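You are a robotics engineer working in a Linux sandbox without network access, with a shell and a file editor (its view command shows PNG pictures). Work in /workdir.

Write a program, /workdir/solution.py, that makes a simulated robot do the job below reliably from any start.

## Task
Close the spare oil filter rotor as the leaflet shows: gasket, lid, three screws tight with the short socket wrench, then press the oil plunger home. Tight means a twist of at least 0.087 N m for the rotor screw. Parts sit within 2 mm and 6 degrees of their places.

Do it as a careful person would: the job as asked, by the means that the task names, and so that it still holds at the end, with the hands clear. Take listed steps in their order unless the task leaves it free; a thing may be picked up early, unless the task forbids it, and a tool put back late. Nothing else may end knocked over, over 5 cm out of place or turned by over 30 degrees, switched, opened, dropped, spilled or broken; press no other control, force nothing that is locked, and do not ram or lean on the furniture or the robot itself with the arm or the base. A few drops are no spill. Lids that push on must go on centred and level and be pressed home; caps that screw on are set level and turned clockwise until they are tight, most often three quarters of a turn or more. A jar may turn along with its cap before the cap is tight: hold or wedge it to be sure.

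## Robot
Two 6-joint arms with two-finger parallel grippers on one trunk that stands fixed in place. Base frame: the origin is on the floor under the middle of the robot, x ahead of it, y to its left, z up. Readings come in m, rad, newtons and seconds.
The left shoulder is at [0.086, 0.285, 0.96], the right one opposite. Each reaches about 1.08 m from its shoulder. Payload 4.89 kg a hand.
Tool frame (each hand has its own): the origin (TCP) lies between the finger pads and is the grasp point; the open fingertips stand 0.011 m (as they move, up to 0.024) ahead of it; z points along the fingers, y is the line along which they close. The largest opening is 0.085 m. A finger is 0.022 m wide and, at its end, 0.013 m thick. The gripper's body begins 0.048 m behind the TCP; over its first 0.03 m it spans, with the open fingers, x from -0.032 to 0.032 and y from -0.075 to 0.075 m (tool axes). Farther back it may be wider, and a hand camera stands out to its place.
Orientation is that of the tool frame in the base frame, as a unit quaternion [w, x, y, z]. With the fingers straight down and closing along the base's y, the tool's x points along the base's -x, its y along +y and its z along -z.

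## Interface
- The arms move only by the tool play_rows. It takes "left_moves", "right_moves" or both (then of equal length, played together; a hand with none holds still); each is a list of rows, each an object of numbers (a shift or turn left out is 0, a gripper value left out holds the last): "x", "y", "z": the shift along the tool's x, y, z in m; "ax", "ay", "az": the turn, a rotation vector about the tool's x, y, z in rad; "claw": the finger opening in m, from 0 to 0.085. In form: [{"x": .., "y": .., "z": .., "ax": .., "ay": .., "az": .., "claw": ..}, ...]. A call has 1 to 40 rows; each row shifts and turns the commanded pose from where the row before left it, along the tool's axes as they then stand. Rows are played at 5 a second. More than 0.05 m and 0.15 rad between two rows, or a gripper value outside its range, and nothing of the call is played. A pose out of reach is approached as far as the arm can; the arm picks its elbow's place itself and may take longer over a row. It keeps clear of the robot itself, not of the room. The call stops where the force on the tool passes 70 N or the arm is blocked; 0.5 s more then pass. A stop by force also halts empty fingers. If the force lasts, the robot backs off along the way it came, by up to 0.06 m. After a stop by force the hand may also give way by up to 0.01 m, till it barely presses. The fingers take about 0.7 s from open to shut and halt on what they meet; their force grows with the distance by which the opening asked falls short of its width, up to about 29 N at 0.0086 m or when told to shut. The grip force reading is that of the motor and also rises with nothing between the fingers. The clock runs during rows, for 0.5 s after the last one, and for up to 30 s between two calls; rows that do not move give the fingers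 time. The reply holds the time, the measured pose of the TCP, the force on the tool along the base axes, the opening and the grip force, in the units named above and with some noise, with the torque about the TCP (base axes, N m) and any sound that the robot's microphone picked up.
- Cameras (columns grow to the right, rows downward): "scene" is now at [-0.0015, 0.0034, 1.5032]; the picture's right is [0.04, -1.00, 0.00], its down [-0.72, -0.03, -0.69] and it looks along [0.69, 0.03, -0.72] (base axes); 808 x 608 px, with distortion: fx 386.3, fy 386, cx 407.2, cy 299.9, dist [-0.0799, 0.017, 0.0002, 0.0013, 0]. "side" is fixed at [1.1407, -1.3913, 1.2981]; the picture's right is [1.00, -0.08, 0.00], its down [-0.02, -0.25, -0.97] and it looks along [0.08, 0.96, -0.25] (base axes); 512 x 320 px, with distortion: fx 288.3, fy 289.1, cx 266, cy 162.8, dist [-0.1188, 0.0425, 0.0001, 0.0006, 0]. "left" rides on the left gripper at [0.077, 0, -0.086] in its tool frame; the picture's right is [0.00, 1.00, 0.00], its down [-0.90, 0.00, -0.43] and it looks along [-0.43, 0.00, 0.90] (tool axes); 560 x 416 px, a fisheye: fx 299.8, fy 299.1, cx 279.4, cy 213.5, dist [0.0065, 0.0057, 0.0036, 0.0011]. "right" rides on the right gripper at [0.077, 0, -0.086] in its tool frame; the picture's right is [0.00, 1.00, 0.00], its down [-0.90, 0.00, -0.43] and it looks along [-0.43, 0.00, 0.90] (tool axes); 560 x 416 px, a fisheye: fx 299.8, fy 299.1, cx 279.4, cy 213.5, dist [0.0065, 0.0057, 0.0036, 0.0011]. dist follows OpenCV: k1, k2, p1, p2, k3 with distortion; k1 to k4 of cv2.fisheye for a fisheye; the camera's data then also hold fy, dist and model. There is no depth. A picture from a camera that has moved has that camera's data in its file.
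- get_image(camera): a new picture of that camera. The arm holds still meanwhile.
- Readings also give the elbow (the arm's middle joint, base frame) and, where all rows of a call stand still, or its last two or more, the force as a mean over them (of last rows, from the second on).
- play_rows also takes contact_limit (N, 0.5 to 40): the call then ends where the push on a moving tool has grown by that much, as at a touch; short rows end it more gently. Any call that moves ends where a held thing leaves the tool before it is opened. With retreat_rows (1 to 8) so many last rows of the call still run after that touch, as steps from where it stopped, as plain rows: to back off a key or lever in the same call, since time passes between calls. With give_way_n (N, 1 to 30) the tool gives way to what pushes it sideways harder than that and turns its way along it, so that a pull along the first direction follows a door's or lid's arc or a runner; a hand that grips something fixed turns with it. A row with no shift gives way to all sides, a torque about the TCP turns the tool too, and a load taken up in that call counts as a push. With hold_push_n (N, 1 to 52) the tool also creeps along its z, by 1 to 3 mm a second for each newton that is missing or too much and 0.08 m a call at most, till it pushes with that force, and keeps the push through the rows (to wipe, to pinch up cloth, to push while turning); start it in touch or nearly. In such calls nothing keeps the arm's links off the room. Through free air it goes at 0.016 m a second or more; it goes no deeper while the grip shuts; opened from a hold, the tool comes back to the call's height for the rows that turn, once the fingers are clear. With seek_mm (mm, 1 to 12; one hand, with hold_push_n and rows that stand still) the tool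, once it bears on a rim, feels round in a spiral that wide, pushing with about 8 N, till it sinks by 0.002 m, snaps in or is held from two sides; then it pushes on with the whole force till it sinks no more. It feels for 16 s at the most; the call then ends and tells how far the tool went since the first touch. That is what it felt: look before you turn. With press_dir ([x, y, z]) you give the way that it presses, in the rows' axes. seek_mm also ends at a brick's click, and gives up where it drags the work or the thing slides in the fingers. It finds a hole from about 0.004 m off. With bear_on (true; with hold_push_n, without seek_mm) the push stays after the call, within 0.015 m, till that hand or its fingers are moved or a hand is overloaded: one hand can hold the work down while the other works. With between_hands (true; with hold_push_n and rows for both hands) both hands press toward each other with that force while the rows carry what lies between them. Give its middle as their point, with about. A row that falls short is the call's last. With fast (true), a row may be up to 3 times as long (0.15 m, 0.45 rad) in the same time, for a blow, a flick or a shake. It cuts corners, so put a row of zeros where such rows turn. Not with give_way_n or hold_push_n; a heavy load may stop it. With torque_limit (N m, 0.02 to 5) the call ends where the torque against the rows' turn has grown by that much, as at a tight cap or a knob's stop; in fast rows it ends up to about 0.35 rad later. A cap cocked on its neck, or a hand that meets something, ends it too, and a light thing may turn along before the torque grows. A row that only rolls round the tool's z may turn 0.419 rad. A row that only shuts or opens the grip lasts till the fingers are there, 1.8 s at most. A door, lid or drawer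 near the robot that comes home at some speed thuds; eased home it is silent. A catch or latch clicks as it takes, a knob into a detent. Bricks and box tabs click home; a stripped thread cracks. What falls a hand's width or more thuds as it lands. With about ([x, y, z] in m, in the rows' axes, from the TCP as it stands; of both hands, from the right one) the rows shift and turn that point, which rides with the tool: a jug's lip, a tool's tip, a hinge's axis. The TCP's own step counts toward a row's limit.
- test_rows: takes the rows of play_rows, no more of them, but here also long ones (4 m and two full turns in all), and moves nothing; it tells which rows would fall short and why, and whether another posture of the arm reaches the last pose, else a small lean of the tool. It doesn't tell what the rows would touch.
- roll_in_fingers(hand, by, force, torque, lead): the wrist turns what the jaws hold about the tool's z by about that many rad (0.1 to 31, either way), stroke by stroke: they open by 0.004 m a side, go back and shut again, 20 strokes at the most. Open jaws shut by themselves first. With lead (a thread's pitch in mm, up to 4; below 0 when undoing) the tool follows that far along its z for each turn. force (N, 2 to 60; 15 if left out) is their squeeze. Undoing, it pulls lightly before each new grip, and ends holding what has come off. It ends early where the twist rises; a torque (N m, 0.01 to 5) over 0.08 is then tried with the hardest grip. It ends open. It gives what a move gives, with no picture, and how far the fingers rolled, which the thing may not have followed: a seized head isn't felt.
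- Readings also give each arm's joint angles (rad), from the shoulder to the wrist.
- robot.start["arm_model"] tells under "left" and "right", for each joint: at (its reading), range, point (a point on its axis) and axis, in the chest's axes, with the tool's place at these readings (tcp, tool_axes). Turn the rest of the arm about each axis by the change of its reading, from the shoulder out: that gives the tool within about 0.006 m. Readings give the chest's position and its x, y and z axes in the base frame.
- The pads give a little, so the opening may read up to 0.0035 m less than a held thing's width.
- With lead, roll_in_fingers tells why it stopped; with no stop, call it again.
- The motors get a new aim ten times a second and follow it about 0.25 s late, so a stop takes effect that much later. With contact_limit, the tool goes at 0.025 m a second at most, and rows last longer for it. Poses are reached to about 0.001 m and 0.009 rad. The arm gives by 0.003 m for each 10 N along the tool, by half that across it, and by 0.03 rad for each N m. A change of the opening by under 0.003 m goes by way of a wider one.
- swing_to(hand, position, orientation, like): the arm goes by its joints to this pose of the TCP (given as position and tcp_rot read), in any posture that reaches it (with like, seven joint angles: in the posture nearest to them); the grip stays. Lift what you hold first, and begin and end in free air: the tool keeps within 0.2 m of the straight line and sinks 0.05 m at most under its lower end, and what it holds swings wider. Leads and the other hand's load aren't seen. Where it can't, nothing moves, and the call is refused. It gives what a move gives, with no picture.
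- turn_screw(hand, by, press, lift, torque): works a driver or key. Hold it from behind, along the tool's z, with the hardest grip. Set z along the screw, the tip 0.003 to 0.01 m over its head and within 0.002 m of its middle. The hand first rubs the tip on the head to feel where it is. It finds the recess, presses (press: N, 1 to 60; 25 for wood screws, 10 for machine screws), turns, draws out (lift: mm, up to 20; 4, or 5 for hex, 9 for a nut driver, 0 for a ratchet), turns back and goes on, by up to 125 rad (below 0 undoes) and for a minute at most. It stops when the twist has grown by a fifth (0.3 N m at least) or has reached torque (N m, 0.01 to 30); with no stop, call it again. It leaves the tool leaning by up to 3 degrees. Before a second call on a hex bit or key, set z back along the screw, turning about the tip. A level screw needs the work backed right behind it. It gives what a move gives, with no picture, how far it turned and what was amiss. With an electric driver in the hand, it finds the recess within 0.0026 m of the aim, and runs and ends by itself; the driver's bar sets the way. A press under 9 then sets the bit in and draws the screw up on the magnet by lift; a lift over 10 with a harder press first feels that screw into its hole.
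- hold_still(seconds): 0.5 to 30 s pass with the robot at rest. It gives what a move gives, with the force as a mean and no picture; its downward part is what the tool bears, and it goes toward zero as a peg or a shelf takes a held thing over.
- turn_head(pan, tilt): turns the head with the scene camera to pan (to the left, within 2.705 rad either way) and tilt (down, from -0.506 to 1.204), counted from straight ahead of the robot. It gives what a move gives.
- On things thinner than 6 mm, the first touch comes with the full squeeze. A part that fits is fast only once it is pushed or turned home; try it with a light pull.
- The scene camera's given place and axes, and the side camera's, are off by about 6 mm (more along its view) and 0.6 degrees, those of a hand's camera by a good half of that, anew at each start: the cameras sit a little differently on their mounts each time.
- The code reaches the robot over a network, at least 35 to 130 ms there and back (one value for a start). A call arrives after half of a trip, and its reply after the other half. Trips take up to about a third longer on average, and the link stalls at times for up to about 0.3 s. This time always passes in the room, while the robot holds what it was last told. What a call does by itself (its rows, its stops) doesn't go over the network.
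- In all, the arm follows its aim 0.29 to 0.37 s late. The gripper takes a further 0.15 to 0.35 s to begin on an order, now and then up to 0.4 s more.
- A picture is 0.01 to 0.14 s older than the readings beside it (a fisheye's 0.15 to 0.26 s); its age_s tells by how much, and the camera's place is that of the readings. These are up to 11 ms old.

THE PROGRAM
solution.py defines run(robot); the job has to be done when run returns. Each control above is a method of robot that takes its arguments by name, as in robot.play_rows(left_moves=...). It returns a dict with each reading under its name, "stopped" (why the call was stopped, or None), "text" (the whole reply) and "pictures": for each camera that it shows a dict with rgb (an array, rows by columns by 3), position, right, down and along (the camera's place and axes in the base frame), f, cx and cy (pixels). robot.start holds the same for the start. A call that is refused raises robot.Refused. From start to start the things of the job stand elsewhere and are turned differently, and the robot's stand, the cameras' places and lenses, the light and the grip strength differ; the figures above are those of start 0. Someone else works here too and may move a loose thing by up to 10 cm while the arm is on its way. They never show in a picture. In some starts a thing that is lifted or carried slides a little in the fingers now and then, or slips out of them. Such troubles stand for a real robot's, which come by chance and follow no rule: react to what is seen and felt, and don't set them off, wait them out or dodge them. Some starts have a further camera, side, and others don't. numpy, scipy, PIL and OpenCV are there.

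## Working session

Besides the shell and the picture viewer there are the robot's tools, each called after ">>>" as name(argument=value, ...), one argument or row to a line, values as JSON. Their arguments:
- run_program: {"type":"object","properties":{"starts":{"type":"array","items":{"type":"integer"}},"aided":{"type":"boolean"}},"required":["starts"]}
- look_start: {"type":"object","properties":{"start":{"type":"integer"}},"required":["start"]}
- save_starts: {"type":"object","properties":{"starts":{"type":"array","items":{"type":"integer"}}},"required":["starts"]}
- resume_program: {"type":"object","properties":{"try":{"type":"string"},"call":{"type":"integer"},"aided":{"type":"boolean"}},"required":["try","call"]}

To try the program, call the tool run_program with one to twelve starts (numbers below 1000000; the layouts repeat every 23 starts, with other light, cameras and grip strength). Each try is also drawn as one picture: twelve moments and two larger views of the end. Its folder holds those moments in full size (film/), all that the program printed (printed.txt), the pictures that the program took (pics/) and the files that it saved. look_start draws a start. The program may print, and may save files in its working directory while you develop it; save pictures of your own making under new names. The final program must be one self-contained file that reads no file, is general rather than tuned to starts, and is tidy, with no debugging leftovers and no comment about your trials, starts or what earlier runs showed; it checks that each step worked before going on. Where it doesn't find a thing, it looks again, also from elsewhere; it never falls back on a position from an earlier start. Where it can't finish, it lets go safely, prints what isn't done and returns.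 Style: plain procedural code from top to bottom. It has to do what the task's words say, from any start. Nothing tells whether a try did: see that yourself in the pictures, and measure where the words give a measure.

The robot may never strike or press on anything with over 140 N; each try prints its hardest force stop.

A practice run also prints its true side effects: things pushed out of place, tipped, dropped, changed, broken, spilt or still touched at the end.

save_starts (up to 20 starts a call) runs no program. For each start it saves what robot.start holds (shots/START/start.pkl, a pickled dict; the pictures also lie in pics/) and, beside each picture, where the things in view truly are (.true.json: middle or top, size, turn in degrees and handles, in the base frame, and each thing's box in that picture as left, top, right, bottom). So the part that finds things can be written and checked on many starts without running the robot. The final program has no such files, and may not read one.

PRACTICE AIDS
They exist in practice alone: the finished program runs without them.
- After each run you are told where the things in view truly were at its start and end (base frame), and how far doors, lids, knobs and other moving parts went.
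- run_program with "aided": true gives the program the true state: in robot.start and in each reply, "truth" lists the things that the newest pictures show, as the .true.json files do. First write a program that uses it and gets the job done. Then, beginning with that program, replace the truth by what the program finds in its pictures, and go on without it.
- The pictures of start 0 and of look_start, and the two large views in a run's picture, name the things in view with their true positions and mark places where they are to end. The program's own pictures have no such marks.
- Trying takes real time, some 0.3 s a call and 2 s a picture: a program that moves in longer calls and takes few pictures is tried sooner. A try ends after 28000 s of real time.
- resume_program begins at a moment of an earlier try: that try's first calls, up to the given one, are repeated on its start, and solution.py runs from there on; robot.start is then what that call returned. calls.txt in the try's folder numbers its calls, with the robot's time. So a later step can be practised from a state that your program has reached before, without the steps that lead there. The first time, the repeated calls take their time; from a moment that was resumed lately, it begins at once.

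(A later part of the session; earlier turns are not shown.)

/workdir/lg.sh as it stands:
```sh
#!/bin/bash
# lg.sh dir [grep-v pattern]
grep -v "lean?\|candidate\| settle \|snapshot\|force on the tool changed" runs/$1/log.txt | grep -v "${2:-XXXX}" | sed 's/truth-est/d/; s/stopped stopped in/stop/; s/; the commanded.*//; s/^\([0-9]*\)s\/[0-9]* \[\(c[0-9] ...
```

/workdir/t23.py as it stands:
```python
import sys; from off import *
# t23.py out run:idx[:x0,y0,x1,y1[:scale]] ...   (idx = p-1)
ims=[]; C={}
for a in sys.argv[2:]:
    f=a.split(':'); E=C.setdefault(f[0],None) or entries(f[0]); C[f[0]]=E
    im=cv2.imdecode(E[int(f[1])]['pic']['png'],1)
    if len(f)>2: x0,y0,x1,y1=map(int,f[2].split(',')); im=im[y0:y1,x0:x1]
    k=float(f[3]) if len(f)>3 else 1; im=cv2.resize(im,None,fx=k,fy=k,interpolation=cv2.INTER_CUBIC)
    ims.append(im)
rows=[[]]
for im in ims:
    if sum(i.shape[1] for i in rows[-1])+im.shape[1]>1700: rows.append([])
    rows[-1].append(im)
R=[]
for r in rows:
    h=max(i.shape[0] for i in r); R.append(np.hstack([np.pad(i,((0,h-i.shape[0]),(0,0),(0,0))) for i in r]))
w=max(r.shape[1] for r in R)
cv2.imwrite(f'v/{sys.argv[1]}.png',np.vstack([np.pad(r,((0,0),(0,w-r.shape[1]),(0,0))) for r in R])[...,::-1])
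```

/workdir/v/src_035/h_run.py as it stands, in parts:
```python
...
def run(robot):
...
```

>>> run_program(
  starts=[78,79,80,81,82,83,84,85,86,87,88,89],
  aided=true,
)

```text
start 78: the program ran to its end; ended at 781 s after 392 calls; force stops 0; side effects: none; picture: runs/035_start78/film.png
truly, at the start (base frame, m): rotor gasket middle [0.725, 0.18, 0.753], turned -65.0 degrees; rotor lid middle [0.843, 0.114, 0.752], turned -127.0 degrees; rotor screw middle [0.697, 0.041, 0.748], turned 101.0 degrees; rotor screw middle [0.708, 0.012, 0.748], turned -83.0 degrees; rotor screw middle [0.668, -0.079, 0.748], turned 63.0 degrees; oil plunger middle [0.798, -0.119, 0.751], turned -75.0 degrees; short socket wrench middle [0.85, -0.18, 0.807], turned 0.0 degrees; clogged air filter middle [0.84, -0.405, 0.775], turned -90.0 degrees; wing nut middle [0.785, -0.57, 0.851], turned -90.0 degrees; air cleaner cover middle [0.785, -0.57, 0.814], turned -90.0 degrees
truly, at the end (base frame, m): rotor gasket middle [0.785, 0.02, 0.793], turned 30.0 degrees; rotor lid middle [0.785, 0.02, 0.8], turned 149.0 degrees; rotor screw middle [0.771, -0.004, 0.796], turned 137.0 degrees; rotor screw middle [0.771, 0.044, 0.796], turned 130.0 degrees; rotor screw middle [0.813, 0.02, 0.796], turned 5.0 degrees; oil plunger middle [0.785, 0.02, 0.813], turned -60.0 degrees; wing nut middle [0.785, -0.57, 0.851], turned -90.0 degrees; air cleaner cover middle [0.785, -0.57, 0.814], turned -90.0 degrees; clogged air filter middle [0.84, -0.405, 0.775], turned -90.0 degrees; short socket wrench middle [0.849, -0.18, 0.807], turned 6.0 degrees
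The rotor is closed.
0 snags

start 79: the program ran to its end; ended at 913 s after 439 calls; force stops 0; side effects: none; picture: runs/035_start79/film.png
truly, at the start (base frame, m): rotor gasket middle [0.675, 0.28, 0.753], turned -65.0 degrees; rotor lid middle [0.716, 0.402, 0.752], turned -34.0 degrees; rotor screw middle [0.702, -0.069, 0.748], turned 112.0 degrees; rotor screw middle [0.773, 0.017, 0.748], turned -67.0 degrees; oil plunger middle [0.733, 0.034, 0.751], turned -7.0 degrees; short socket wrench middle [0.8, -0.08, 0.807], turned 0.0 degrees; clogged air filter middle [0.79, -0.305, 0.775], turned -90.0 degrees; wing nut middle [0.735, -0.47, 0.851], turned -90.0 degrees; air cleaner cover middle [0.735, -0.47, 0.814], turned -90.0 degrees
truly, at the end (base frame, m): rotor gasket middle [0.735, 0.121, 0.793], turned 150.0 degrees; rotor lid middle [0.734, 0.12, 0.8], turned -91.0 degrees; rotor screw middle [0.721, 0.096, 0.796], turned -52.0 degrees; rotor screw middle [0.763, 0.12, 0.796], turned -58.0 degrees; rotor screw middle [0.721, 0.144, 0.796], turned -163.0 degrees; oil plunger middle [0.734, 0.12, 0.813], turned 53.0 degrees; wing nut middle [0.735, -0.47, 0.851], turned -90.0 degrees; air cleaner cover middle [0.735, -0.47, 0.814], turned -90.0 degrees; clogged air filter middle [0.79, -0.305, 0.775], turned -90.0 degrees; red scrap tray middle [0.735, -0.655, 0.756], turned -90.0 degrees; air cleaner leaflet middle [0.976, -0.47, 0.873], turned -90.0 degrees; short socket wrench middle [0.801, -0.08, 0.807], turned 7.0 degrees
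The rotor is closed.
2 snags

start 80: the program ran to its end; ended at 756 s after 383 calls; force stops 0; side effects: none; picture: runs/035_start80/film.png
truly, at the start (base frame, m): rotor gasket middle [0.675, 0.23, 0.753], turned -65.0 degrees; rotor lid middle [0.809, 0.36, 0.752], turned -59.0 degrees; rotor screw middle [0.653, 0.076, 0.748], turned 2.0 degrees; rotor screw middle [0.653, -0.21, 0.748], turned -28.0 degrees; rotor screw middle [0.838, 0.049, 0.748], turned -116.0 degrees; oil plunger middle [0.74, -0.034, 0.751], turned -79.0 degrees; short socket wrench middle [0.8, -0.13, 0.807], turned 0.0 degrees; clogged air filter middle [0.79, -0.355, 0.775], turned -90.0 degrees; wing nut middle [0.735, -0.52, 0.851], turned -90.0 degrees; air cleaner cover middle [0.735, -0.52, 0.814], turned -90.0 degrees
truly, at the end (base frame, m): rotor gasket middle [0.735, 0.07, 0.793], turned 29.0 degrees; rotor lid middle [0.735, 0.07, 0.8], turned -91.0 degrees; rotor screw middle [0.721, 0.094, 0.796], turned -79.0 degrees; rotor screw middle [0.763, 0.07, 0.796], turned -88.0 degrees; rotor screw middle [0.721, 0.046, 0.796], turned -132.0 degrees; oil plunger middle [0.735, 0.07, 0.813], turned -65.0 degrees; wing nut middle [0.735, -0.52, 0.851], turned -90.0 degrees; air cleaner cover middle [0.735, -0.52, 0.814], turned -90.0 degrees; clogged air filter middle [0.79, -0.355, 0.775], turned -90.0 degrees; short socket wrench middle [0.801, -0.13, 0.807], turned 8.0 degrees; red scrap tray middle [0.735, -0.705, 0.756], turned -90.0 degrees; air cleaner leaflet middle [0.976, -0.52, 0.873], turned -90.0 degrees
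The rotor is closed.
0 snags

start 81: the program ran to its end; ended at 769 s after 383 calls; force stops 0; side effects: none; picture: runs/035_start81/film.png
truly, at the start (base frame, m): rotor gasket middle [0.725, 0.23, 0.753], turned -65.0 degrees; rotor lid middle [0.841, 0.279, 0.752], turned -152.0 degrees; rotor screw middle [0.764, -0.111, 0.748], turned -30.0 degrees; rotor screw middle [0.847, -0.02, 0.748], turned 158.0 degrees; rotor screw middle [0.673, 0.118, 0.748], turned -49.0 degrees; oil plunger middle [0.887, 0.01, 0.751], turned 5.0 degrees; short socket wrench middle [0.85, -0.13, 0.807], turned 0.0 degrees; clogged air filter middle [0.84, -0.355, 0.775], turned -90.0 degrees; wing nut middle [0.785, -0.52, 0.851], turned -90.0 degrees; air cleaner cover middle [0.785, -0.52, 0.814], turned -90.0 degrees
truly, at the end (base frame, m): rotor gasket middle [0.785, 0.07, 0.793], turned 31.0 degrees; rotor lid middle [0.785, 0.07, 0.8], turned 150.0 degrees; rotor screw middle [0.771, 0.046, 0.796], turned -7.0 degrees; rotor screw middle [0.771, 0.094, 0.796], turned 67.0 degrees; rotor screw middle [0.813, 0.07, 0.796], turned -125.0 degrees; oil plunger middle [0.785, 0.07, 0.813], turned 5.0 degrees; wing nut middle [0.785, -0.52, 0.851], turned -90.0 degrees; air cleaner cover middle [0.785, -0.52, 0.814], turned -90.0 degrees; clogged air filter middle [0.84, -0.355, 0.775], turned -90.0 degrees; short socket wrench middle [0.85, -0.13, 0.807], turned 8.0 degrees; red scrap tray middle [0.785, -0.705, 0.756], turned -90.0 degrees; air cleaner leaflet middle [1.026, -0.52, 0.873], turned -90.0 degrees
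The rotor is closed.
0 snags

start 82: the program ran to its end; ended at 909 s after 456 calls; force stops 0; side effects: none; picture: runs/035_start82/film.png
truly, at the start (base frame, m): rotor gasket middle [0.725, 0.23, 0.753], turned -65.0 degrees; rotor lid middle [0.851, 0.192, 0.752], turned 154.0 degrees; oil plunger middle [0.809, -0.074, 0.751], turned 134.0 degrees; short socket wrench middle [0.85, -0.13, 0.807], turned 0.0 degrees
truly, at the end (base frame, m): rotor gasket middle [0.785, 0.07, 0.793], turned 149.0 degrees; rotor lid middle [0.784, 0.07, 0.8], turned 150.0 degrees; rotor screw middle [0.771, 0.046, 0.796], turned -28.0 degrees; rotor screw middle [0.771, 0.094, 0.796], turned -114.0 degrees; rotor screw middle [0.813, 0.07, 0.796], turned 50.0 degrees; oil plunger middle [0.784, 0.07, 0.813], turned 104.0 degrees; wing nut middle [0.785, -0.52, 0.851], turned -90.0 degrees; air cleaner cover middle [0.785, -0.52, 0.814], turned -90.0 degrees; clogged air filter middle [0.84, -0.355, 0.775], turned -90.0 degrees; short socket wrench middle [0.85, -0.131, 0.807], turned 7.0 degrees; red scrap tray middle [0.785, -0.705, 0.756], turned -90.0 degrees; air cleaner leaflet middle [1.026, -0.52, 0.873], turned -90.0 degrees
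The rotor is closed.
0 snags

start 83: the program ran to its end; ended at 812 s after 388 calls; force stops 0; side effects: none; picture: runs/035_start83/film.png
truly, at the start (base frame, m): rotor gasket middle [0.675, 0.23, 0.753], turned -65.0 degrees; rotor lid middle [0.782, 0.309, 0.752], turned 170.0 degrees; rotor screw middle [0.671, 0.153, 0.748], turned 115.0 degrees; rotor screw middle [0.642, -0.009, 0.748], turned -10.0 degrees; rotor screw middle [0.719, -0.13, 0.748], turned -137.0 degrees; oil plunger middle [0.703, 0.022, 0.759], turned 132.0 degrees; short socket wrench middle [0.8, -0.13, 0.807], turned 0.0 degrees; clogged air filter middle [0.79, -0.355, 0.775], turned -90.0 degrees
truly, at the end (base frame, m): rotor gasket middle [0.735, 0.07, 0.793], turned 30.0 degrees; rotor lid middle [0.735, 0.07, 0.8], turned 149.0 degrees; rotor screw middle [0.721, 0.094, 0.796], turned 137.0 degrees; rotor screw middle [0.763, 0.07, 0.796], turned -12.0 degrees; rotor screw middle [0.721, 0.046, 0.796], turned -122.0 degrees; oil plunger middle [0.735, 0.07, 0.813], turned 105.0 degrees; wing nut middle [0.735, -0.52, 0.851], turned -90.0 degrees; air cleaner cover middle [0.735, -0.52, 0.814], turned -90.0 degrees; clogged air filter middle [0.79, -0.355, 0.775], turned -90.0 degrees; short socket wrench middle [0.8, -0.13, 0.807], turned 6.0 degrees; red scrap tray middle [0.735, -0.705, 0.756], turned -90.0 degrees; air cleaner leaflet middle [0.976, -0.52, 0.873], turned -90.0 degrees
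The rotor is closed.
0 snags

start 84: the program ran to its end; ended at 970 s after 485 calls; force stops 0; side effects: none; picture: runs/035_start84/film.png
truly, at the start (base frame, m): rotor gasket middle [0.675, 0.08, 0.753], turned -65.0 degrees; rotor lid middle [0.872, 0.12, 0.752], turned -151.0 degrees; rotor screw middle [0.655, -0.146, 0.748], turned -146.0 degrees; oil plunger middle [0.643, -0.383, 0.751], turned -159.0 degrees; short socket wrench middle [0.8, -0.28, 0.807], turned 0.0 degrees; clogged air filter middle [0.79, -0.505, 0.775], turned -90.0 degrees; oil filter leaflet middle [0.944, -0.171, 0.873], turned -88.0 degrees
truly, at the end (base frame, m): rotor gasket middle [0.735, -0.08, 0.793], turned 29.0 degrees; rotor lid middle [0.735, -0.08, 0.8], turned 149.0 degrees; rotor screw middle [0.721, -0.056, 0.796], turned -97.0 degrees; rotor screw middle [0.763, -0.08, 0.796], turned 33.0 degrees; rotor screw middle [0.721, -0.104, 0.796], turned 172.0 degrees; oil plunger middle [0.735, -0.08, 0.813], turned -130.0 degrees; short socket wrench middle [0.8, -0.279, 0.807], turned 6.0 degrees; clogged air filter middle [0.79, -0.505, 0.775], turned -90.0 degrees; wing nut middle [0.735, -0.67, 0.851], turned -90.0 degrees; air cleaner cover middle [0.735, -0.67, 0.814], turned -90.0 degrees; oil filter leaflet middle [0.944, -0.171, 0.873], turned -88.0 degrees
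The rotor is closed.
2 snags

start 85: the program ran to its end; ended at 941 s after 438 calls; force stops 0; side effects: none; picture: runs/035_start85/film.png
truly, at the start (base frame, m): rotor gasket middle [0.725, 0.28, 0.753], turned -65.0 degrees; rotor lid middle [0.832, 0.26, 0.752], turned -173.0 degrees; rotor screw middle [0.869, 0.027, 0.748], turned 130.0 degrees; rotor screw middle [0.705, 0.112, 0.748], turned -72.0 degrees; rotor screw middle [0.739, -0.144, 0.748], turned 92.0 degrees; oil plunger middle [0.847, 0.178, 0.751], turned 48.0 degrees; wing nut middle [0.785, -0.47, 0.851], turned -90.0 degrees; clogged air filter middle [0.84, -0.305, 0.775], turned -90.0 degrees; air cleaner cover middle [0.785, -0.47, 0.814], turned -90.0 degrees; short socket wrench middle [0.85, -0.08, 0.807], turned 0.0 degrees; air cleaner leaflet middle [1.026, -0.47, 0.873], turned -90.0 degrees
truly, at the end (base frame, m): rotor gasket middle [0.786, 0.12, 0.793], turned 149.0 degrees; rotor lid middle [0.785, 0.12, 0.8], turned 150.0 degrees; rotor screw middle [0.771, 0.144, 0.796], turned 180.0 degrees; rotor screw middle [0.813, 0.12, 0.796], turned -109.0 degrees; rotor screw middle [0.771, 0.096, 0.796], turned 164.0 degrees; oil plunger middle [0.785, 0.12, 0.813], turned 18.0 degrees; wing nut middle [0.785, -0.47, 0.851], turned -90.0 degrees; air cleaner cover middle [0.785, -0.47, 0.814], turned -90.0 degrees; clogged air filter middle [0.84, -0.305, 0.775], turned -90.0 degrees; red scrap tray middle [0.785, -0.655, 0.756], turned -90.0 degrees; air cleaner leaflet middle [1.026, -0.47, 0.873], turned -90.0 degrees; short socket wrench middle [0.85, -0.08, 0.807], turned 6.0 degrees
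The rotor is closed.
0 snags

start 86: the program ran to its end; ended at 1332 s after 688 calls; force stops 0; side effects: none; picture: runs/035_start86/film.png
truly, at the start (base frame, m): rotor gasket middle [0.675, 0.13, 0.753], turned -65.0 degrees; rotor lid middle [0.635, 0.011, 0.752], turned 126.0 degrees; rotor screw middle [0.747, -0.171, 0.748], turned 34.0 degrees; rotor screw middle [0.721, -0.243, 0.748], turned 24.0 degrees; oil plunger middle [0.651, -0.076, 0.751], turned -85.0 degrees; short socket wrench middle [0.8, -0.23, 0.807], turned 0.0 degrees; clogged air filter middle [0.79, -0.455, 0.775], turned -90.0 degrees
truly, at the end (base frame, m): rotor gasket middle [0.736, -0.03, 0.793], turned 29.0 degrees; rotor lid middle [0.735, -0.03, 0.8], turned 150.0 degrees; rotor screw middle [0.721, -0.054, 0.796], turned 67.0 degrees; rotor screw middle [0.721, -0.006, 0.796], turned 67.0 degrees; rotor screw middle [0.763, -0.03, 0.796], turned -105.0 degrees; oil plunger middle [0.735, -0.03, 0.813], turned -85.0 degrees; wing nut middle [0.735, -0.62, 0.851], turned -90.0 degrees; clogged air filter middle [0.79, -0.455, 0.775], turned -90.0 degrees; air cleaner cover middle [0.735, -0.62, 0.814], turned -90.0 degrees; short socket wrench middle [0.8, -0.23, 0.807], turned 6.0 degrees; air cleaner leaflet middle [0.976, -0.62, 0.873], turned -90.0 degrees
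The rotor is closed.
0 snags

start 87: the program ran to its end; ended at 831 s after 397 calls; force stops 0; side effects: none; picture: runs/035_start87/film.png
truly, at the start (base frame, m): rotor gasket middle [0.725, 0.18, 0.753], turned -65.0 degrees; rotor lid middle [0.83, 0.171, 0.752], turned -90.0 degrees; rotor screw middle [0.692, -0.248, 0.748], turned -49.0 degrees; rotor screw middle [0.69, -0.171, 0.748], turned -36.0 degrees; oil plunger middle [0.683, 0.067, 0.751], turned 111.0 degrees; short socket wrench middle [0.85, -0.18, 0.807], turned 0.0 degrees; clogged air filter middle [0.84, -0.405, 0.775], turned -90.0 degrees
truly, at the end (base frame, m): rotor gasket middle [0.785, 0.02, 0.793], turned 29.0 degrees; rotor lid middle [0.785, 0.021, 0.8], turned -90.0 degrees; rotor screw middle [0.813, 0.02, 0.796], turned -143.0 degrees; rotor screw middle [0.771, 0.044, 0.796], turned 162.0 degrees; rotor screw middle [0.771, -0.004, 0.796], turned 108.0 degrees; oil plunger middle [0.785, 0.021, 0.813], turned 110.0 degrees; wing nut middle [0.785, -0.57, 0.851], turned -90.0 degrees; air cleaner cover middle [0.785, -0.57, 0.814], turned -90.0 degrees; clogged air filter middle [0.84, -0.405, 0.775], turned -90.0 degrees; short socket wrench middle [0.849, -0.18, 0.807], turned 5.0 degrees
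The rotor is closed.
0 snags

start 88: the program ran to its end; ended at 794 s after 373 calls; force stops 0; side effects: none; picture: runs/035_start88/film.png
truly, at the start (base frame, m): rotor gasket middle [0.675, 0.23, 0.753], turned -65.0 degrees; rotor lid middle [0.8, 0.324, 0.752], turned 37.0 degrees; rotor screw middle [0.644, -0.195, 0.748], turned -86.0 degrees; oil plunger middle [0.643, 0.1, 0.751], turned -96.0 degrees; short socket wrench middle [0.8, -0.13, 0.807], turned 0.0 degrees
truly, at the end (base frame, m): rotor gasket middle [0.735, 0.07, 0.793], turned 150.0 degrees; rotor lid middle [0.735, 0.071, 0.8], turned 29.0 degrees; rotor screw middle [0.763, 0.07, 0.796], turned -154.0 degrees; rotor screw middle [0.721, 0.094, 0.796], turned 8.0 degrees; rotor screw middle [0.721, 0.046, 0.796], turned 36.0 degrees; oil plunger middle [0.735, 0.071, 0.813], turned -96.0 degrees; wing nut middle [0.735, -0.52, 0.851], turned -90.0 degrees; air cleaner cover middle [0.735, -0.52, 0.814], turned -90.0 degrees; clogged air filter middle [0.79, -0.355, 0.775], turned -90.0 degrees; short socket wrench middle [0.8, -0.131, 0.807], turned 9.0 degrees; red scrap tray middle [0.735, -0.705, 0.756], turned -90.0 degrees; air cleaner leaflet middle [0.976, -0.52, 0.873], turned -90.0 degrees
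The rotor is closed.
0 snags

start 89: the program ran to its end; ended at 782 s after 383 calls; force stops 0; side effects: none; picture: runs/035_start89/film.png
truly, at the start (base frame, m): rotor gasket middle [0.675, 0.13, 0.753], turned -65.0 degrees; rotor lid middle [0.635, 0.013, 0.752], turned 150.0 degrees; rotor screw middle [0.73, -0.357, 0.748], turned -121.0 degrees; oil plunger middle [0.744, -0.177, 0.751], turned 5.0 degrees; wing nut middle [0.735, -0.62, 0.851], turned -90.0 degrees; air cleaner cover middle [0.735, -0.62, 0.814], turned -90.0 degrees; clogged air filter middle [0.79, -0.455, 0.775], turned -90.0 degrees; short socket wrench middle [0.8, -0.23, 0.807], turned 0.0 degrees
truly, at the end (base frame, m): rotor gasket middle [0.735, -0.03, 0.793], turned 30.0 degrees; rotor lid middle [0.735, -0.03, 0.8], turned 149.0 degrees; rotor screw middle [0.721, -0.006, 0.796], turned -26.0 degrees; rotor screw middle [0.721, -0.054, 0.796], turned -140.0 degrees; rotor screw middle [0.763, -0.03, 0.796], turned -154.0 degrees; oil plunger middle [0.735, -0.03, 0.813], turned 36.0 degrees; wing nut middle [0.735, -0.62, 0.851], turned -90.0 degrees; clogged air filter middle [0.79, -0.455, 0.775], turned -90.0 degrees; air cleaner cover middle [0.735, -0.62, 0.814], turned -90.0 degrees; short socket wrench middle [0.8, -0.23, 0.807], turned 9.0 degrees; air cleaner leaflet middle [0.976, -0.62, 0.873], turned -90.0 degrees
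The rotor is closed.
0 snags
```

```bash
cd /workdir; cat > ev.sh <<'EOF'
#!/bin/bash
# ev.sh run...: the unusual events
for r in "$@"; do echo "== $r $(grep -c ' stroke ' runs/$r/log.txt) strokes"; ./lg.sh $r | grep "SNAG\|search\|set aside\|blocked\|handed\|wrench height\|QUIT\|CRASH\|thud\|crack\|pop\|inspect [a-z]* \[[^,]*,[^,]*,-\?[0-9][0-9]\|inspect [splg]\|check [a-z]* found\|plan [a-z]* [a-z]* \(pass\|set\)" | cut -d' ' -f2- | sed 's/check //; s/ screw / /' | cut -c1-105; done
EOF
./ev.sh $(cd runs; ls -d 035*)
```

```text
== 035_start78 21 strokes
== 035_start79 21 strokes
c85p26 SNAG fit_lid stopped in row 1 (left hand): the held thing left the tool
c100p29 search lid [0.7167,0.4014,0.74] [0.0,0.0,1.0] 0.7809 False
c100p29 lid found d [1.33,-0.42,0.25] tilt 0 yaw -35.0 54.4 [0.718,0.401,0.752]
c110p30 SNAG fit_lid stopped in row 1 (left hand): the held thing left the tool
c125p33 search gasket [0.7343,0.1201,0.792] [0.0,0.0,1.0] 0.6568 False
c125p33 gasket found d [0.68,-0.12,0.25] tilt 0 yaw 150.0 0.0 [0.735,0.12,0.793]
c138p37 search lid [0.7,0.4094,0.74] [0.0,0.0,1.0] 0.7807 False
c138p37 lid found d [0.95,0.62,0.25] tilt 0 yaw -37.0 53.9 [0.701,0.41,0.752]
== 035_start80 21 strokes
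== 035_start81 21 strokes
== 035_start82 21 strokes
c131p34 search [0.6558,0.0779,0.7469] [0.38,-0.91,-0.17] 0.6984 False
c131p34 found d [0.2,-0.8,-0.53] tilt 100 yaw 13.0 22.5 [0.659,0.07,0.745]
c131p34 plan left pass on room 25.7 tool [-0.38,0.92,0.0] [-0.0,0.0,-1.0]
c149p37 inspect [-0.56,0.0,-0.62] -3.1799 0.52
c166p37 handed over 0.0081
c172p39 inspect [1.63,0.0,-0.18] 2.2059 0.31
== 035_start83 21 strokes
== 035_start84 25 strokes
c59p22 SNAG fit_gasket stopped in row 11 (left hand): the held thing left the tool
c74p25 search gasket [0.7063,0.0081,0.752] [0.0,0.0,1.0] 0.529 False
c74p25 gasket found d [0.75,-1.15,-1.75] tilt 4 yaw -40.0 49.8 [0.707,0.007,0.751]
c93p29 search gasket [0.7084,0.0096,0.752] [0.0,0.0,1.0] 0.5609 False
c93p29 gasket found d [0.6,-1.56,-1.75] tilt 4 yaw -40.0 49.8 [0.709,0.008,0.751]
c132p35 SNAG fit_lid the lid's holes are not in line
c146p36 sound ['heard: thud']
== 035_start85 28 strokes
c93p31 search lid [0.8769,0.2947,0.74] [0.0,0.0,1.0] 0.7416 False
c93p31 lid found d [0.07,-0.72,0.25] tilt 0 yaw -178.0 32.1 [0.877,0.294,0.752]
== 035_start86 21 strokes
c145p37 search [0.7868,-0.2875,0.7469] [-0.7,0.7,-0.17] 0.5828 False
c145p37 found d [0.67,-1.0,-0.53] tilt 95 yaw -158.0 -135.0 [0.782,-0.283,0.745]
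c145p37 plan right set aside room -1.1 tool [-0.78,-0.45,-0.43] [0.38,0.22,-0.9]
c164p39 plan right set aside room -1.1 tool [-0.78,-0.45,-0.43] [0.38,0.22,-0.9]
c170p40 blocked [-4.61,-1.8,10.1]
c180p43 search [0.7867,-0.2875,0.7469] [-0.7,0.7,-0.17] 0.5756 False
c180p43 found d [0.74,-0.94,-0.53] tilt 95 yaw -158.0 -135.0 [0.782,-0.283,0.745]
c180p43 plan right set aside room -1.0 tool [-0.78,-0.45,-0.43] [0.38,0.22,-0.9]
c185p44 blocked [-2.65,-1.94,4.3]
c195p47 search [0.7866,-0.2876,0.7469] [-0.7,0.7,-0.17] 0.5599 False
c195p47 found d [0.87,-0.85,-0.53] tilt 95 yaw -158.0 -135.0 [0.782,-0.283,0.745]
c195p47 plan right set aside room -0.9 tool [-0.78,-0.45,-0.43] [0.38,0.22,-0.9]
c200p48 blocked [-0.45,-1.67,5.1]
c251p68 search [0.7866,-0.2877,0.7469] [-0.7,0.7,-0.17] 0.5645 False
c251p68 found d [0.91,-0.76,-0.53] tilt 95 yaw -158.0 -135.0 [0.782,-0.283,0.745]
c251p68 plan right set aside room -0.8 tool [-0.78,-0.45,-0.43] [0.38,0.22,-0.9]
c256p69 blocked [-1.2,-1.98,3.5]
c307p89 search [0.7866,-0.2875,0.7469] [-0.7,0.7,-0.17] 0.5572 False
c307p89 found d [0.87,-0.93,-0.53] tilt 95 yaw -158.0 -135.0 [0.782,-0.283,0.745]
c307p89 plan right set aside room -0.9 tool [-0.78,-0.45,-0.43] [0.38,0.22,-0.9]
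c312p90 blocked [-2.95,-1.83,7.8]
c363p110 search [0.7866,-0.2875,0.7469] [-0.7,0.7,-0.17] 0.5758 False
c363p110 found d [0.91,-0.99,-0.53] tilt 95 yaw -158.0 -135.0 [0.782,-0.283,0.745]
c363p110 plan right set aside room -1.0 tool [-0.78,-0.45,-0.43] [0.38,0.22,-0.9]
c371p111 plan left pass on room 13.4 tool [-0.71,0.71,-0.0] [-0.0,0.0,-1.0]
c371p111 plan left pass on room 14.2 tool [-0.97,0.26,-0.0] [0.0,0.0,-1.0]
c371p111 plan left pass on room 7.1 tool [-0.97,-0.26,-0.0] [-0.0,0.0,-1.0]
c371p111 plan right pass on room 7.0 tool [-0.71,-0.71,-0.0] [-0.0,-0.0,-1.0]
c371p111 plan right pass on room 14.4 tool [-0.26,-0.97,-0.0] [-0.0,-0.0,-1.0]
c371p111 plan left pass on room 10.0 tool [-0.26,0.97,0.0] [-0.0,-0.0,-1.0]
c371p111 plan left pass on room 8.7 tool [-0.71,0.71,0.0] [0.0,-0.0,-1.0]
c371p111 plan left pass on room 16.7 tool [-0.97,0.26,0.0] [0.0,0.0,-1.0]
c371p111 plan right pass on room 21.0 tool [-0.97,-0.26,-0.0] [-0.0,-0.0,-1.0]
c371p111 plan right pass on room 16.5 tool [-0.71,-0.71,0.0] [0.0,0.0,-1.0]
c371p111 plan right pass on room 14.3 tool [-0.26,-0.97,0.0] [0.0,-0.0,-1.0]
c371p111 plan left pass on room 7.7 tool [-0.26,0.97,-0.0] [0.0,0.0,-1.0]
c377p111 set aside [0.6365,0.046,0.7469]
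c386p114 search [0.6362,0.0488,0.7424] [0.87,-0.36,0.33] 0.5915 False
c386p114 found d [-0.11,-1.0,0.08] tilt 95 yaw 49.0 67.5 [0.643,0.045,0.745]
c386p114 plan left pass on room 14.1 tool [-0.92,0.38,-0.0] [-0.0,0.0,-1.0]
c400p117 inspect [-0.05,-0.0,-3.75] 20.9703 0.37
c414p117 handed over 0.0082
c420p119 inspect [1.41,-0.0,0.8] 28.1894 0.22
c438p121 inspect [-1.71,-0.0,0.1] -36.0674 0.33
== 035_start87 22 strokes
== 035_start88 21 strokes
== 035_start89 21 strokes
```

```bash
cd /workdir; ./lg.sh 035_start84 "plan " | sed -n '/SNAG fit_gasket/,/done fit_lid/p' | cut -c1-125; ./lg.sh 035_start86 "plan " | sed -n '/c420p119/,/screw done/p' | cut -c1-125;  python3 t23.py out 035_start86:37:130,60,430,330:1.8 035_start86:39:130,60,430,330:1.8 035_start86:43:130,60,430,330:1.8 035_start86:36 035_start86:110:130,60,430,330:1.8
```

```text
99 c59p22 SNAG fit_gasket stopped in row 11 (left hand): the held thing left the tool
107 c65p22 rotor [0.7344,-0.0791,0.792] -0.0982 [('l', 0.57), ('w', 0.36), ('p', 0.57), ('s', 0.62), ('s', 0.54), ('s', 0.43)
120 c74p25 search gasket [0.7063,0.0081,0.752] [0.0,0.0,1.0] 0.529 False
120 c74p25 check gasket found d [0.75,-1.15,-1.75] tilt 4 yaw -40.0 49.8 [0.707,0.007,0.751]
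131 c77p26 still_there gasket [-0.74,0.14] 0.43
131 c77p26 check gasket before d [1.19,-1.2,-1.75] tilt 4 yaw -40.0 49.8 [0.707,0.007,0.751]
140 c82p26 shut gasket 68.7 [0.31,-0.08,-0.1]
158 c93p29 search gasket [0.7084,0.0096,0.752] [0.0,0.0,1.0] 0.5609 False
158 c93p29 check gasket found d [0.6,-1.56,-1.75] tilt 4 yaw -40.0 49.8 [0.709,0.008,0.751]
168 c96p30 still_there gasket [-0.25,-0.4] 0.45
168 c96p30 check gasket before d [0.68,-1.33,-1.75] tilt 4 yaw -40.0 49.8 [0.709,0.008,0.751]
177 c102p30 shut gasket 72.6 [0.18,-0.2,-1.0]
177 c102p30 carry gasket 0.84
183 c106p31 in hand gasket [-0.06,1.56,0.01] 0.3438 0.303
183 c106p31 check gasket in hand d [1.17,-1.1,-2.05] tilt 5 yaw 30.0 120.1 [0.736,-0.078,0.815]
191 c112p32 laid gasket [0.15,-0.56] -0.37 0.67
191 c112p32 check gasket laid d [0.5,-0.35,0.25] tilt 0 yaw 30.0 -0.5 [0.735,-0.08,0.793]
191 c112p32 check gasket set d [0.5,-0.35,0.25] tilt 0 yaw 30.0 -0.5 [0.735,-0.08,0.793]
191 c112p32 done fit_gasket
197 c116p33 still_there lid [-0.85,-1.16] 0.54
197 c116p33 check lid before d [0.37,-0.77,0.25] tilt 0 yaw -151.0 58.2 [0.872,0.12,0.752]
207 c122p33 shut lid 20.6 [0.13,0.08,-0.11]
207 c122p33 carry lid 0.9
213 c126p34 in hand lid [1.13,0.53,0.0] -5.1566 0.449
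213 c126p34 check lid in hand d [0.35,-0.54,-0.65] tilt 0 yaw 145.0 -5.5 [0.733,-0.08,0.82]
218 c129p34 touch lid [0.0,0.0] [1.23,-1.24,0.4]
220 c132p35 laid lid [1.37,-0.81] 0.03 0.6
220 c132p35 check lid laid d [0.28,-1.1,0.25] tilt 0 yaw 150.0 -0.1 [0.736,-0.081,0.8]
220 c132p35 SNAG fit_lid the lid's holes are not in line
233 c140p36 still_there lid [-0.07,0.12] 0.54
233 c140p36 check lid before d [0.29,-1.18,0.25] tilt 0 yaw 150.0 -0.1 [0.736,-0.081,0.8]
241 c145p36 shut lid 20.4 [-0.19,0.12,-0.21]
242 c146p36 sound ['heard: thud']
247 c149p37 laid gasket [0.3,-0.34] 4.5 0.66
247 c149p37 check gasket laid d [0.34,-0.57,0.25] tilt 0 yaw 35.0 4.4 [0.735,-0.08,0.793]
258 c154p38 laid gasket [0.22,-0.93] 1.98 0.55
258 c154p38 check gasket laid d [0.42,-0.98,0.25] tilt 0 yaw 33.0 1.9 [0.735,-0.081,0.793]
269 c159p39 laid gasket [-0.4,0.03] -0.2 0.61
269 c159p39 check gasket laid d [1.05,-0.94,0.25] tilt 0 yaw 30.0 -0.3 [0.735,-0.08,0.793]
269 c159p39 check gasket set d [1.05,-0.94,0.25] tilt 0 yaw 30.0 -0.3 [0.735,-0.08,0.793]
269 c159p39 carry lid 0.84
275 c163p40 in hand lid [0.41,0.95,0.0] -5.1566 0.43
275 c163p40 check lid in hand d [0.46,-0.8,0.25] tilt 0 yaw 145.0 -5.2 [0.735,-0.079,0.822]
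280 c165p40 touch lid [0.0,0.0] [0.02,0.68,0.19]
282 c168p41 laid lid [-0.1,0.86] -0.37 0.59
282 c168p41 check lid laid d [0.74,-0.77,0.25] tilt 0 yaw 150.0 -0.5 [0.735,-0.079,0.8]
282 c168p41 check lid set d [0.74,-0.77,0.25] tilt 0 yaw 150.0 -0.5 [0.735,-0.079,0.8]
282 c168p41 done fit_lid
722 c420p119 inspect screw [1.41,-0.0,0.8] 28.1894 0.22
722 c420p119 check screw inspected d [-3.21,-1.05,0.93] tilt 45 yaw -4.0 -90.2 [0.643,0.045,0.921]
725 c422p119 carry screw 0.864
741 c427p119 stop row 3 (right hand): it sank and bears again, or is held from two sides
741 c427p119 seek screw [0.96,-2.24,0.38] 3 (right hand): it sank and bears again, or is held from two side
761 c429p119 seek screw [0.65,-1.79,-0.39] 
777 c438p121 inspect screw [-1.71,-0.0,0.1] -36.0674 0.33
777 c438p121 check screw inspected d [-0.0,-0.38,0.64] tilt 46 yaw -4.0 -89.8 [0.641,0.043,0.921]
780 c440p121 carry screw 0.864
796 c444p121 stop row 3 (right hand): it sank and bears again, or is held from two sides
796 c444p121 seek screw [0.41,-1.26,-0.58] 3 (right hand): it sank and bears again, or is held from two side
800 c448p122 check screw set d [0.17,-0.94,0.15] tilt 0 yaw 119.0 30.0 [0.721,-0.006,0.8]
800 c448p122 screw done
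```

View /workdir/v/out.png

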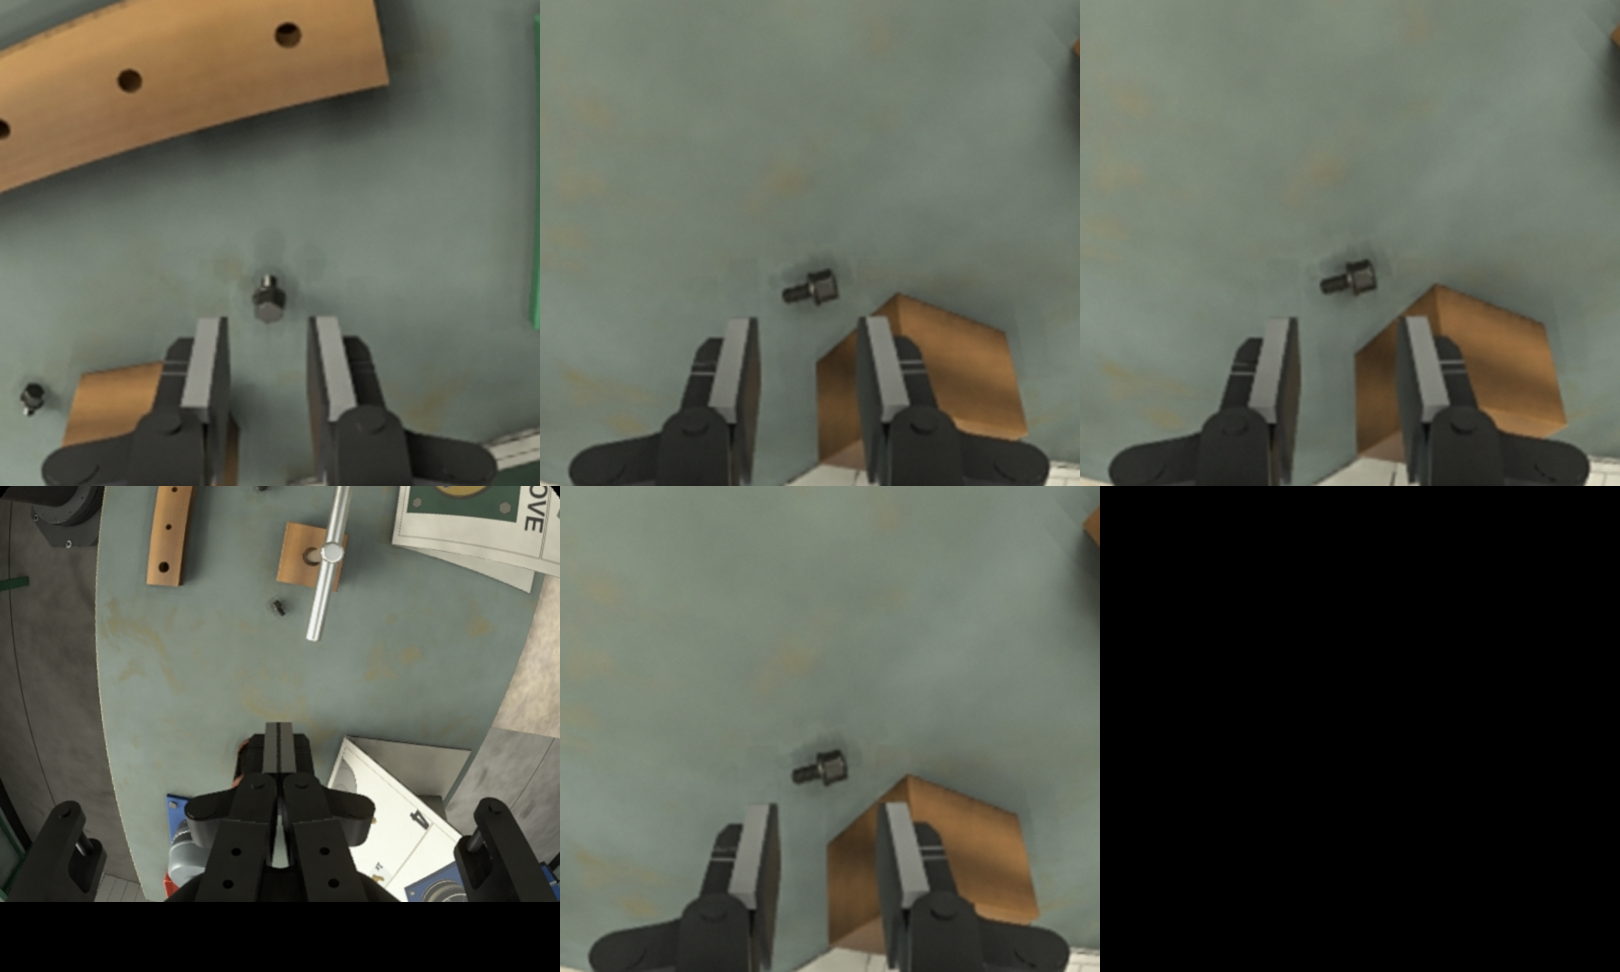

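```bash
cd /workdir; cat t30.py; cat t33.py; python3 t23.py out 035_start86:117:180,60,420,260:2.2 035_start86:118:180,60,420,260:2.2 035_start86:120:180,60,420,260:2.2 035_start86:116:180,60,420,260:2.2 035_start82:38:180,60,420,260:2.2 035_start82:36:180,60,420,260:2.2
```

```text
# coverage: can a screw lying anywhere within 10 cm of its place be planned for?
from off import *
import sys
np.set_printoptions(precision=3,suppress=True,linewidth=200)
g=build(*ALL,'h_run')
for n in ('note','check','snapshot','dump'): g[n]=lambda *a,**k: None
globals().update({k:v for k,v in g.items() if not k.startswith('__')})
ST={**pickle.load(open('v/study0.pkl','rb')),**pickle.load(open('v/study1.pkl','rb'))}
ims=[]
for s in map(int,sys.argv[2:]):
    rng=np.random.default_rng(s); setup(g,s); state.update(ST[s],held={},misses=[])
    state['parts']=[p for p in state['parts'] if p['kind'] not in DISCS]
    screws=[p for p in state['parts'] if p['kind']=='screw']; allp=list(state['parts'])
    im=cv2.cvtColor(np.uint8(np.clip(255-np.sqrt((state['heights']-TABLE)/0.3)*400,40,255)),cv2.COLOR_GRAY2BGR); im=cv2.resize(im,None,fx=2,fy=2,interpolation=0)
    px=lambda p:tuple(int(v) for v in ((p-BENCH[0,0])[:2]/CELL*2)[::-1])
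    for p in allp: cv2.circle(im,px(middle(p)),5,(255,0,0),1)
    cnt={}
    for k in range(45):
        sc=screws[k%3]; pos=middle(sc)+heading(rng.random()*7)*rng.uniform(0.0,0.1)
        if (height_under(pos+0.009*heading(np.arange(8)*0.78))>TABLE).any(): continue
        o,A=resting('screw',pos,TABLE,tipped(rng.choice([71,100]),rng.random()*7)); part=dict(kind='screw',origin=o,axes=A)
        state['parts']=[p for p in allp if p is not sc]+[part]
        m,h,grip=plan_grip(part,[seats_on_rotor(hole,FACE,24) for hole in holes_of(*state['rotor'])])
        use=grip['use'] if grip else 'none'; cnt[use]=cnt.get(use,0)+1
        cv2.circle(im,px(pos),3,{'none':(0,0,255),'set aside':(0,160,255),'pass on':(0,180,0)}[use],-1)
    print(s,cnt); ims.append(im[100:480,250:950][::-1,::-1])
cv2.imwrite(f'v/{sys.argv[1]}.png',np.vstack([np.hstack(ims[i:i+2]) for i in range(0,len(ims)-1,2)]))
# replay the inspect fits of a run: shows silhouette and fit
from off import *
import sys,re,zlib
np.set_printoptions(precision=2,suppress=True,linewidth=200)
g=build(*ALL,'h_run'); LOG=[]
for n in ('note','check','snapshot','dump'): g[n]=lambda *a,**k: LOG.append(a)
globals().update({k:v for k,v in g.items() if not k.startswith('__')})
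NAMES = {'gasket': 'rotor gasket', 'lid': 'rotor lid', 'screw': 'rotor screw', 'plunger': 'oil plunger', 'wrench': 'short socket wrench'}
ims=[]
for run in sys.argv[1:]:
    E=entries(run); setup(g,int(run.split('start')[1])%23)
    st=pickle.loads(zlib.decompress(open(sorted(glob.glob(f'runs/{run}/state_*.z'))[1],'rb').read())); state['mount']=st['mount']
    for l in open(f'runs/{run}/log.txt'):
        m=re.search(r'p(\d+)\] inspect (\w+) (.*)',l)
        if not m: continue
        i=int(m[1])-1; kind=m[2]; b=view(g,E[i-1]); v=view(g,E[i]); hand=OTHER[E[i]['hand']]; p,R=E[i]['poses'][hand]
        q=Rotation.from_matrix(R).as_quat(); state['now'].update({hand+'_position':p,hand+'_tcp_rot':[q[3],*q[:3]],hand+'_gripper_width':{'wrench':0.0088,'screw':0.008}.get(kind,0.014)})
        state['held']={hand:dict(E[i]['held'][hand])}; s=silhouette(v,b); blank_out(s,hand); plane=E[i]['pose'][1]
        origin,axes=pose_in(hand); pivot=p+0.016*R[:,2]
        for slack, span, grain in ((0.6, 0.01, 0.0005), (0.09, 0.002, 0.0003), (0.018, 0.001, 0.0002)):
            turns = turn(np.linspace(-slack, slack, 15)[:, None] * R[:, 1])
            poses = [(pivot + each @ (origin - pivot), each @ axes) for each in turns]
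            origin, axes, fit = match([s], [(LIGHT, SOLIDS[kind])], poses, span, grain, plane)
        c=origin+axes[:,2]*length(kind)/2; T=[t for t in E[i]['truth'] if t['name']==NAMES[kind]]
        t=min(T,key=lambda t:np.linalg.norm(t['centre']-c)) if T else None
        print(run,i,kind,m[3],'|',(t['centre']-c)*1e3 if t else None)
        half=110 if kind=='wrench' else 30; k=2 if kind=='wrench' else 7
        ims.append(cv2.resize(crop(g,dict(s,colour=s['colour']-0.9),c,half,k,[([(0,SOLIDS[kind])],origin,axes,(0,0,255))]),(440,440)))
ims+= [ims[0]*0]*(-len(ims)%4); cv2.imwrite('v/a.png',np.vstack([np.hstack(ims[i:i+4]) for i in range(0,len(ims),4)]))
```

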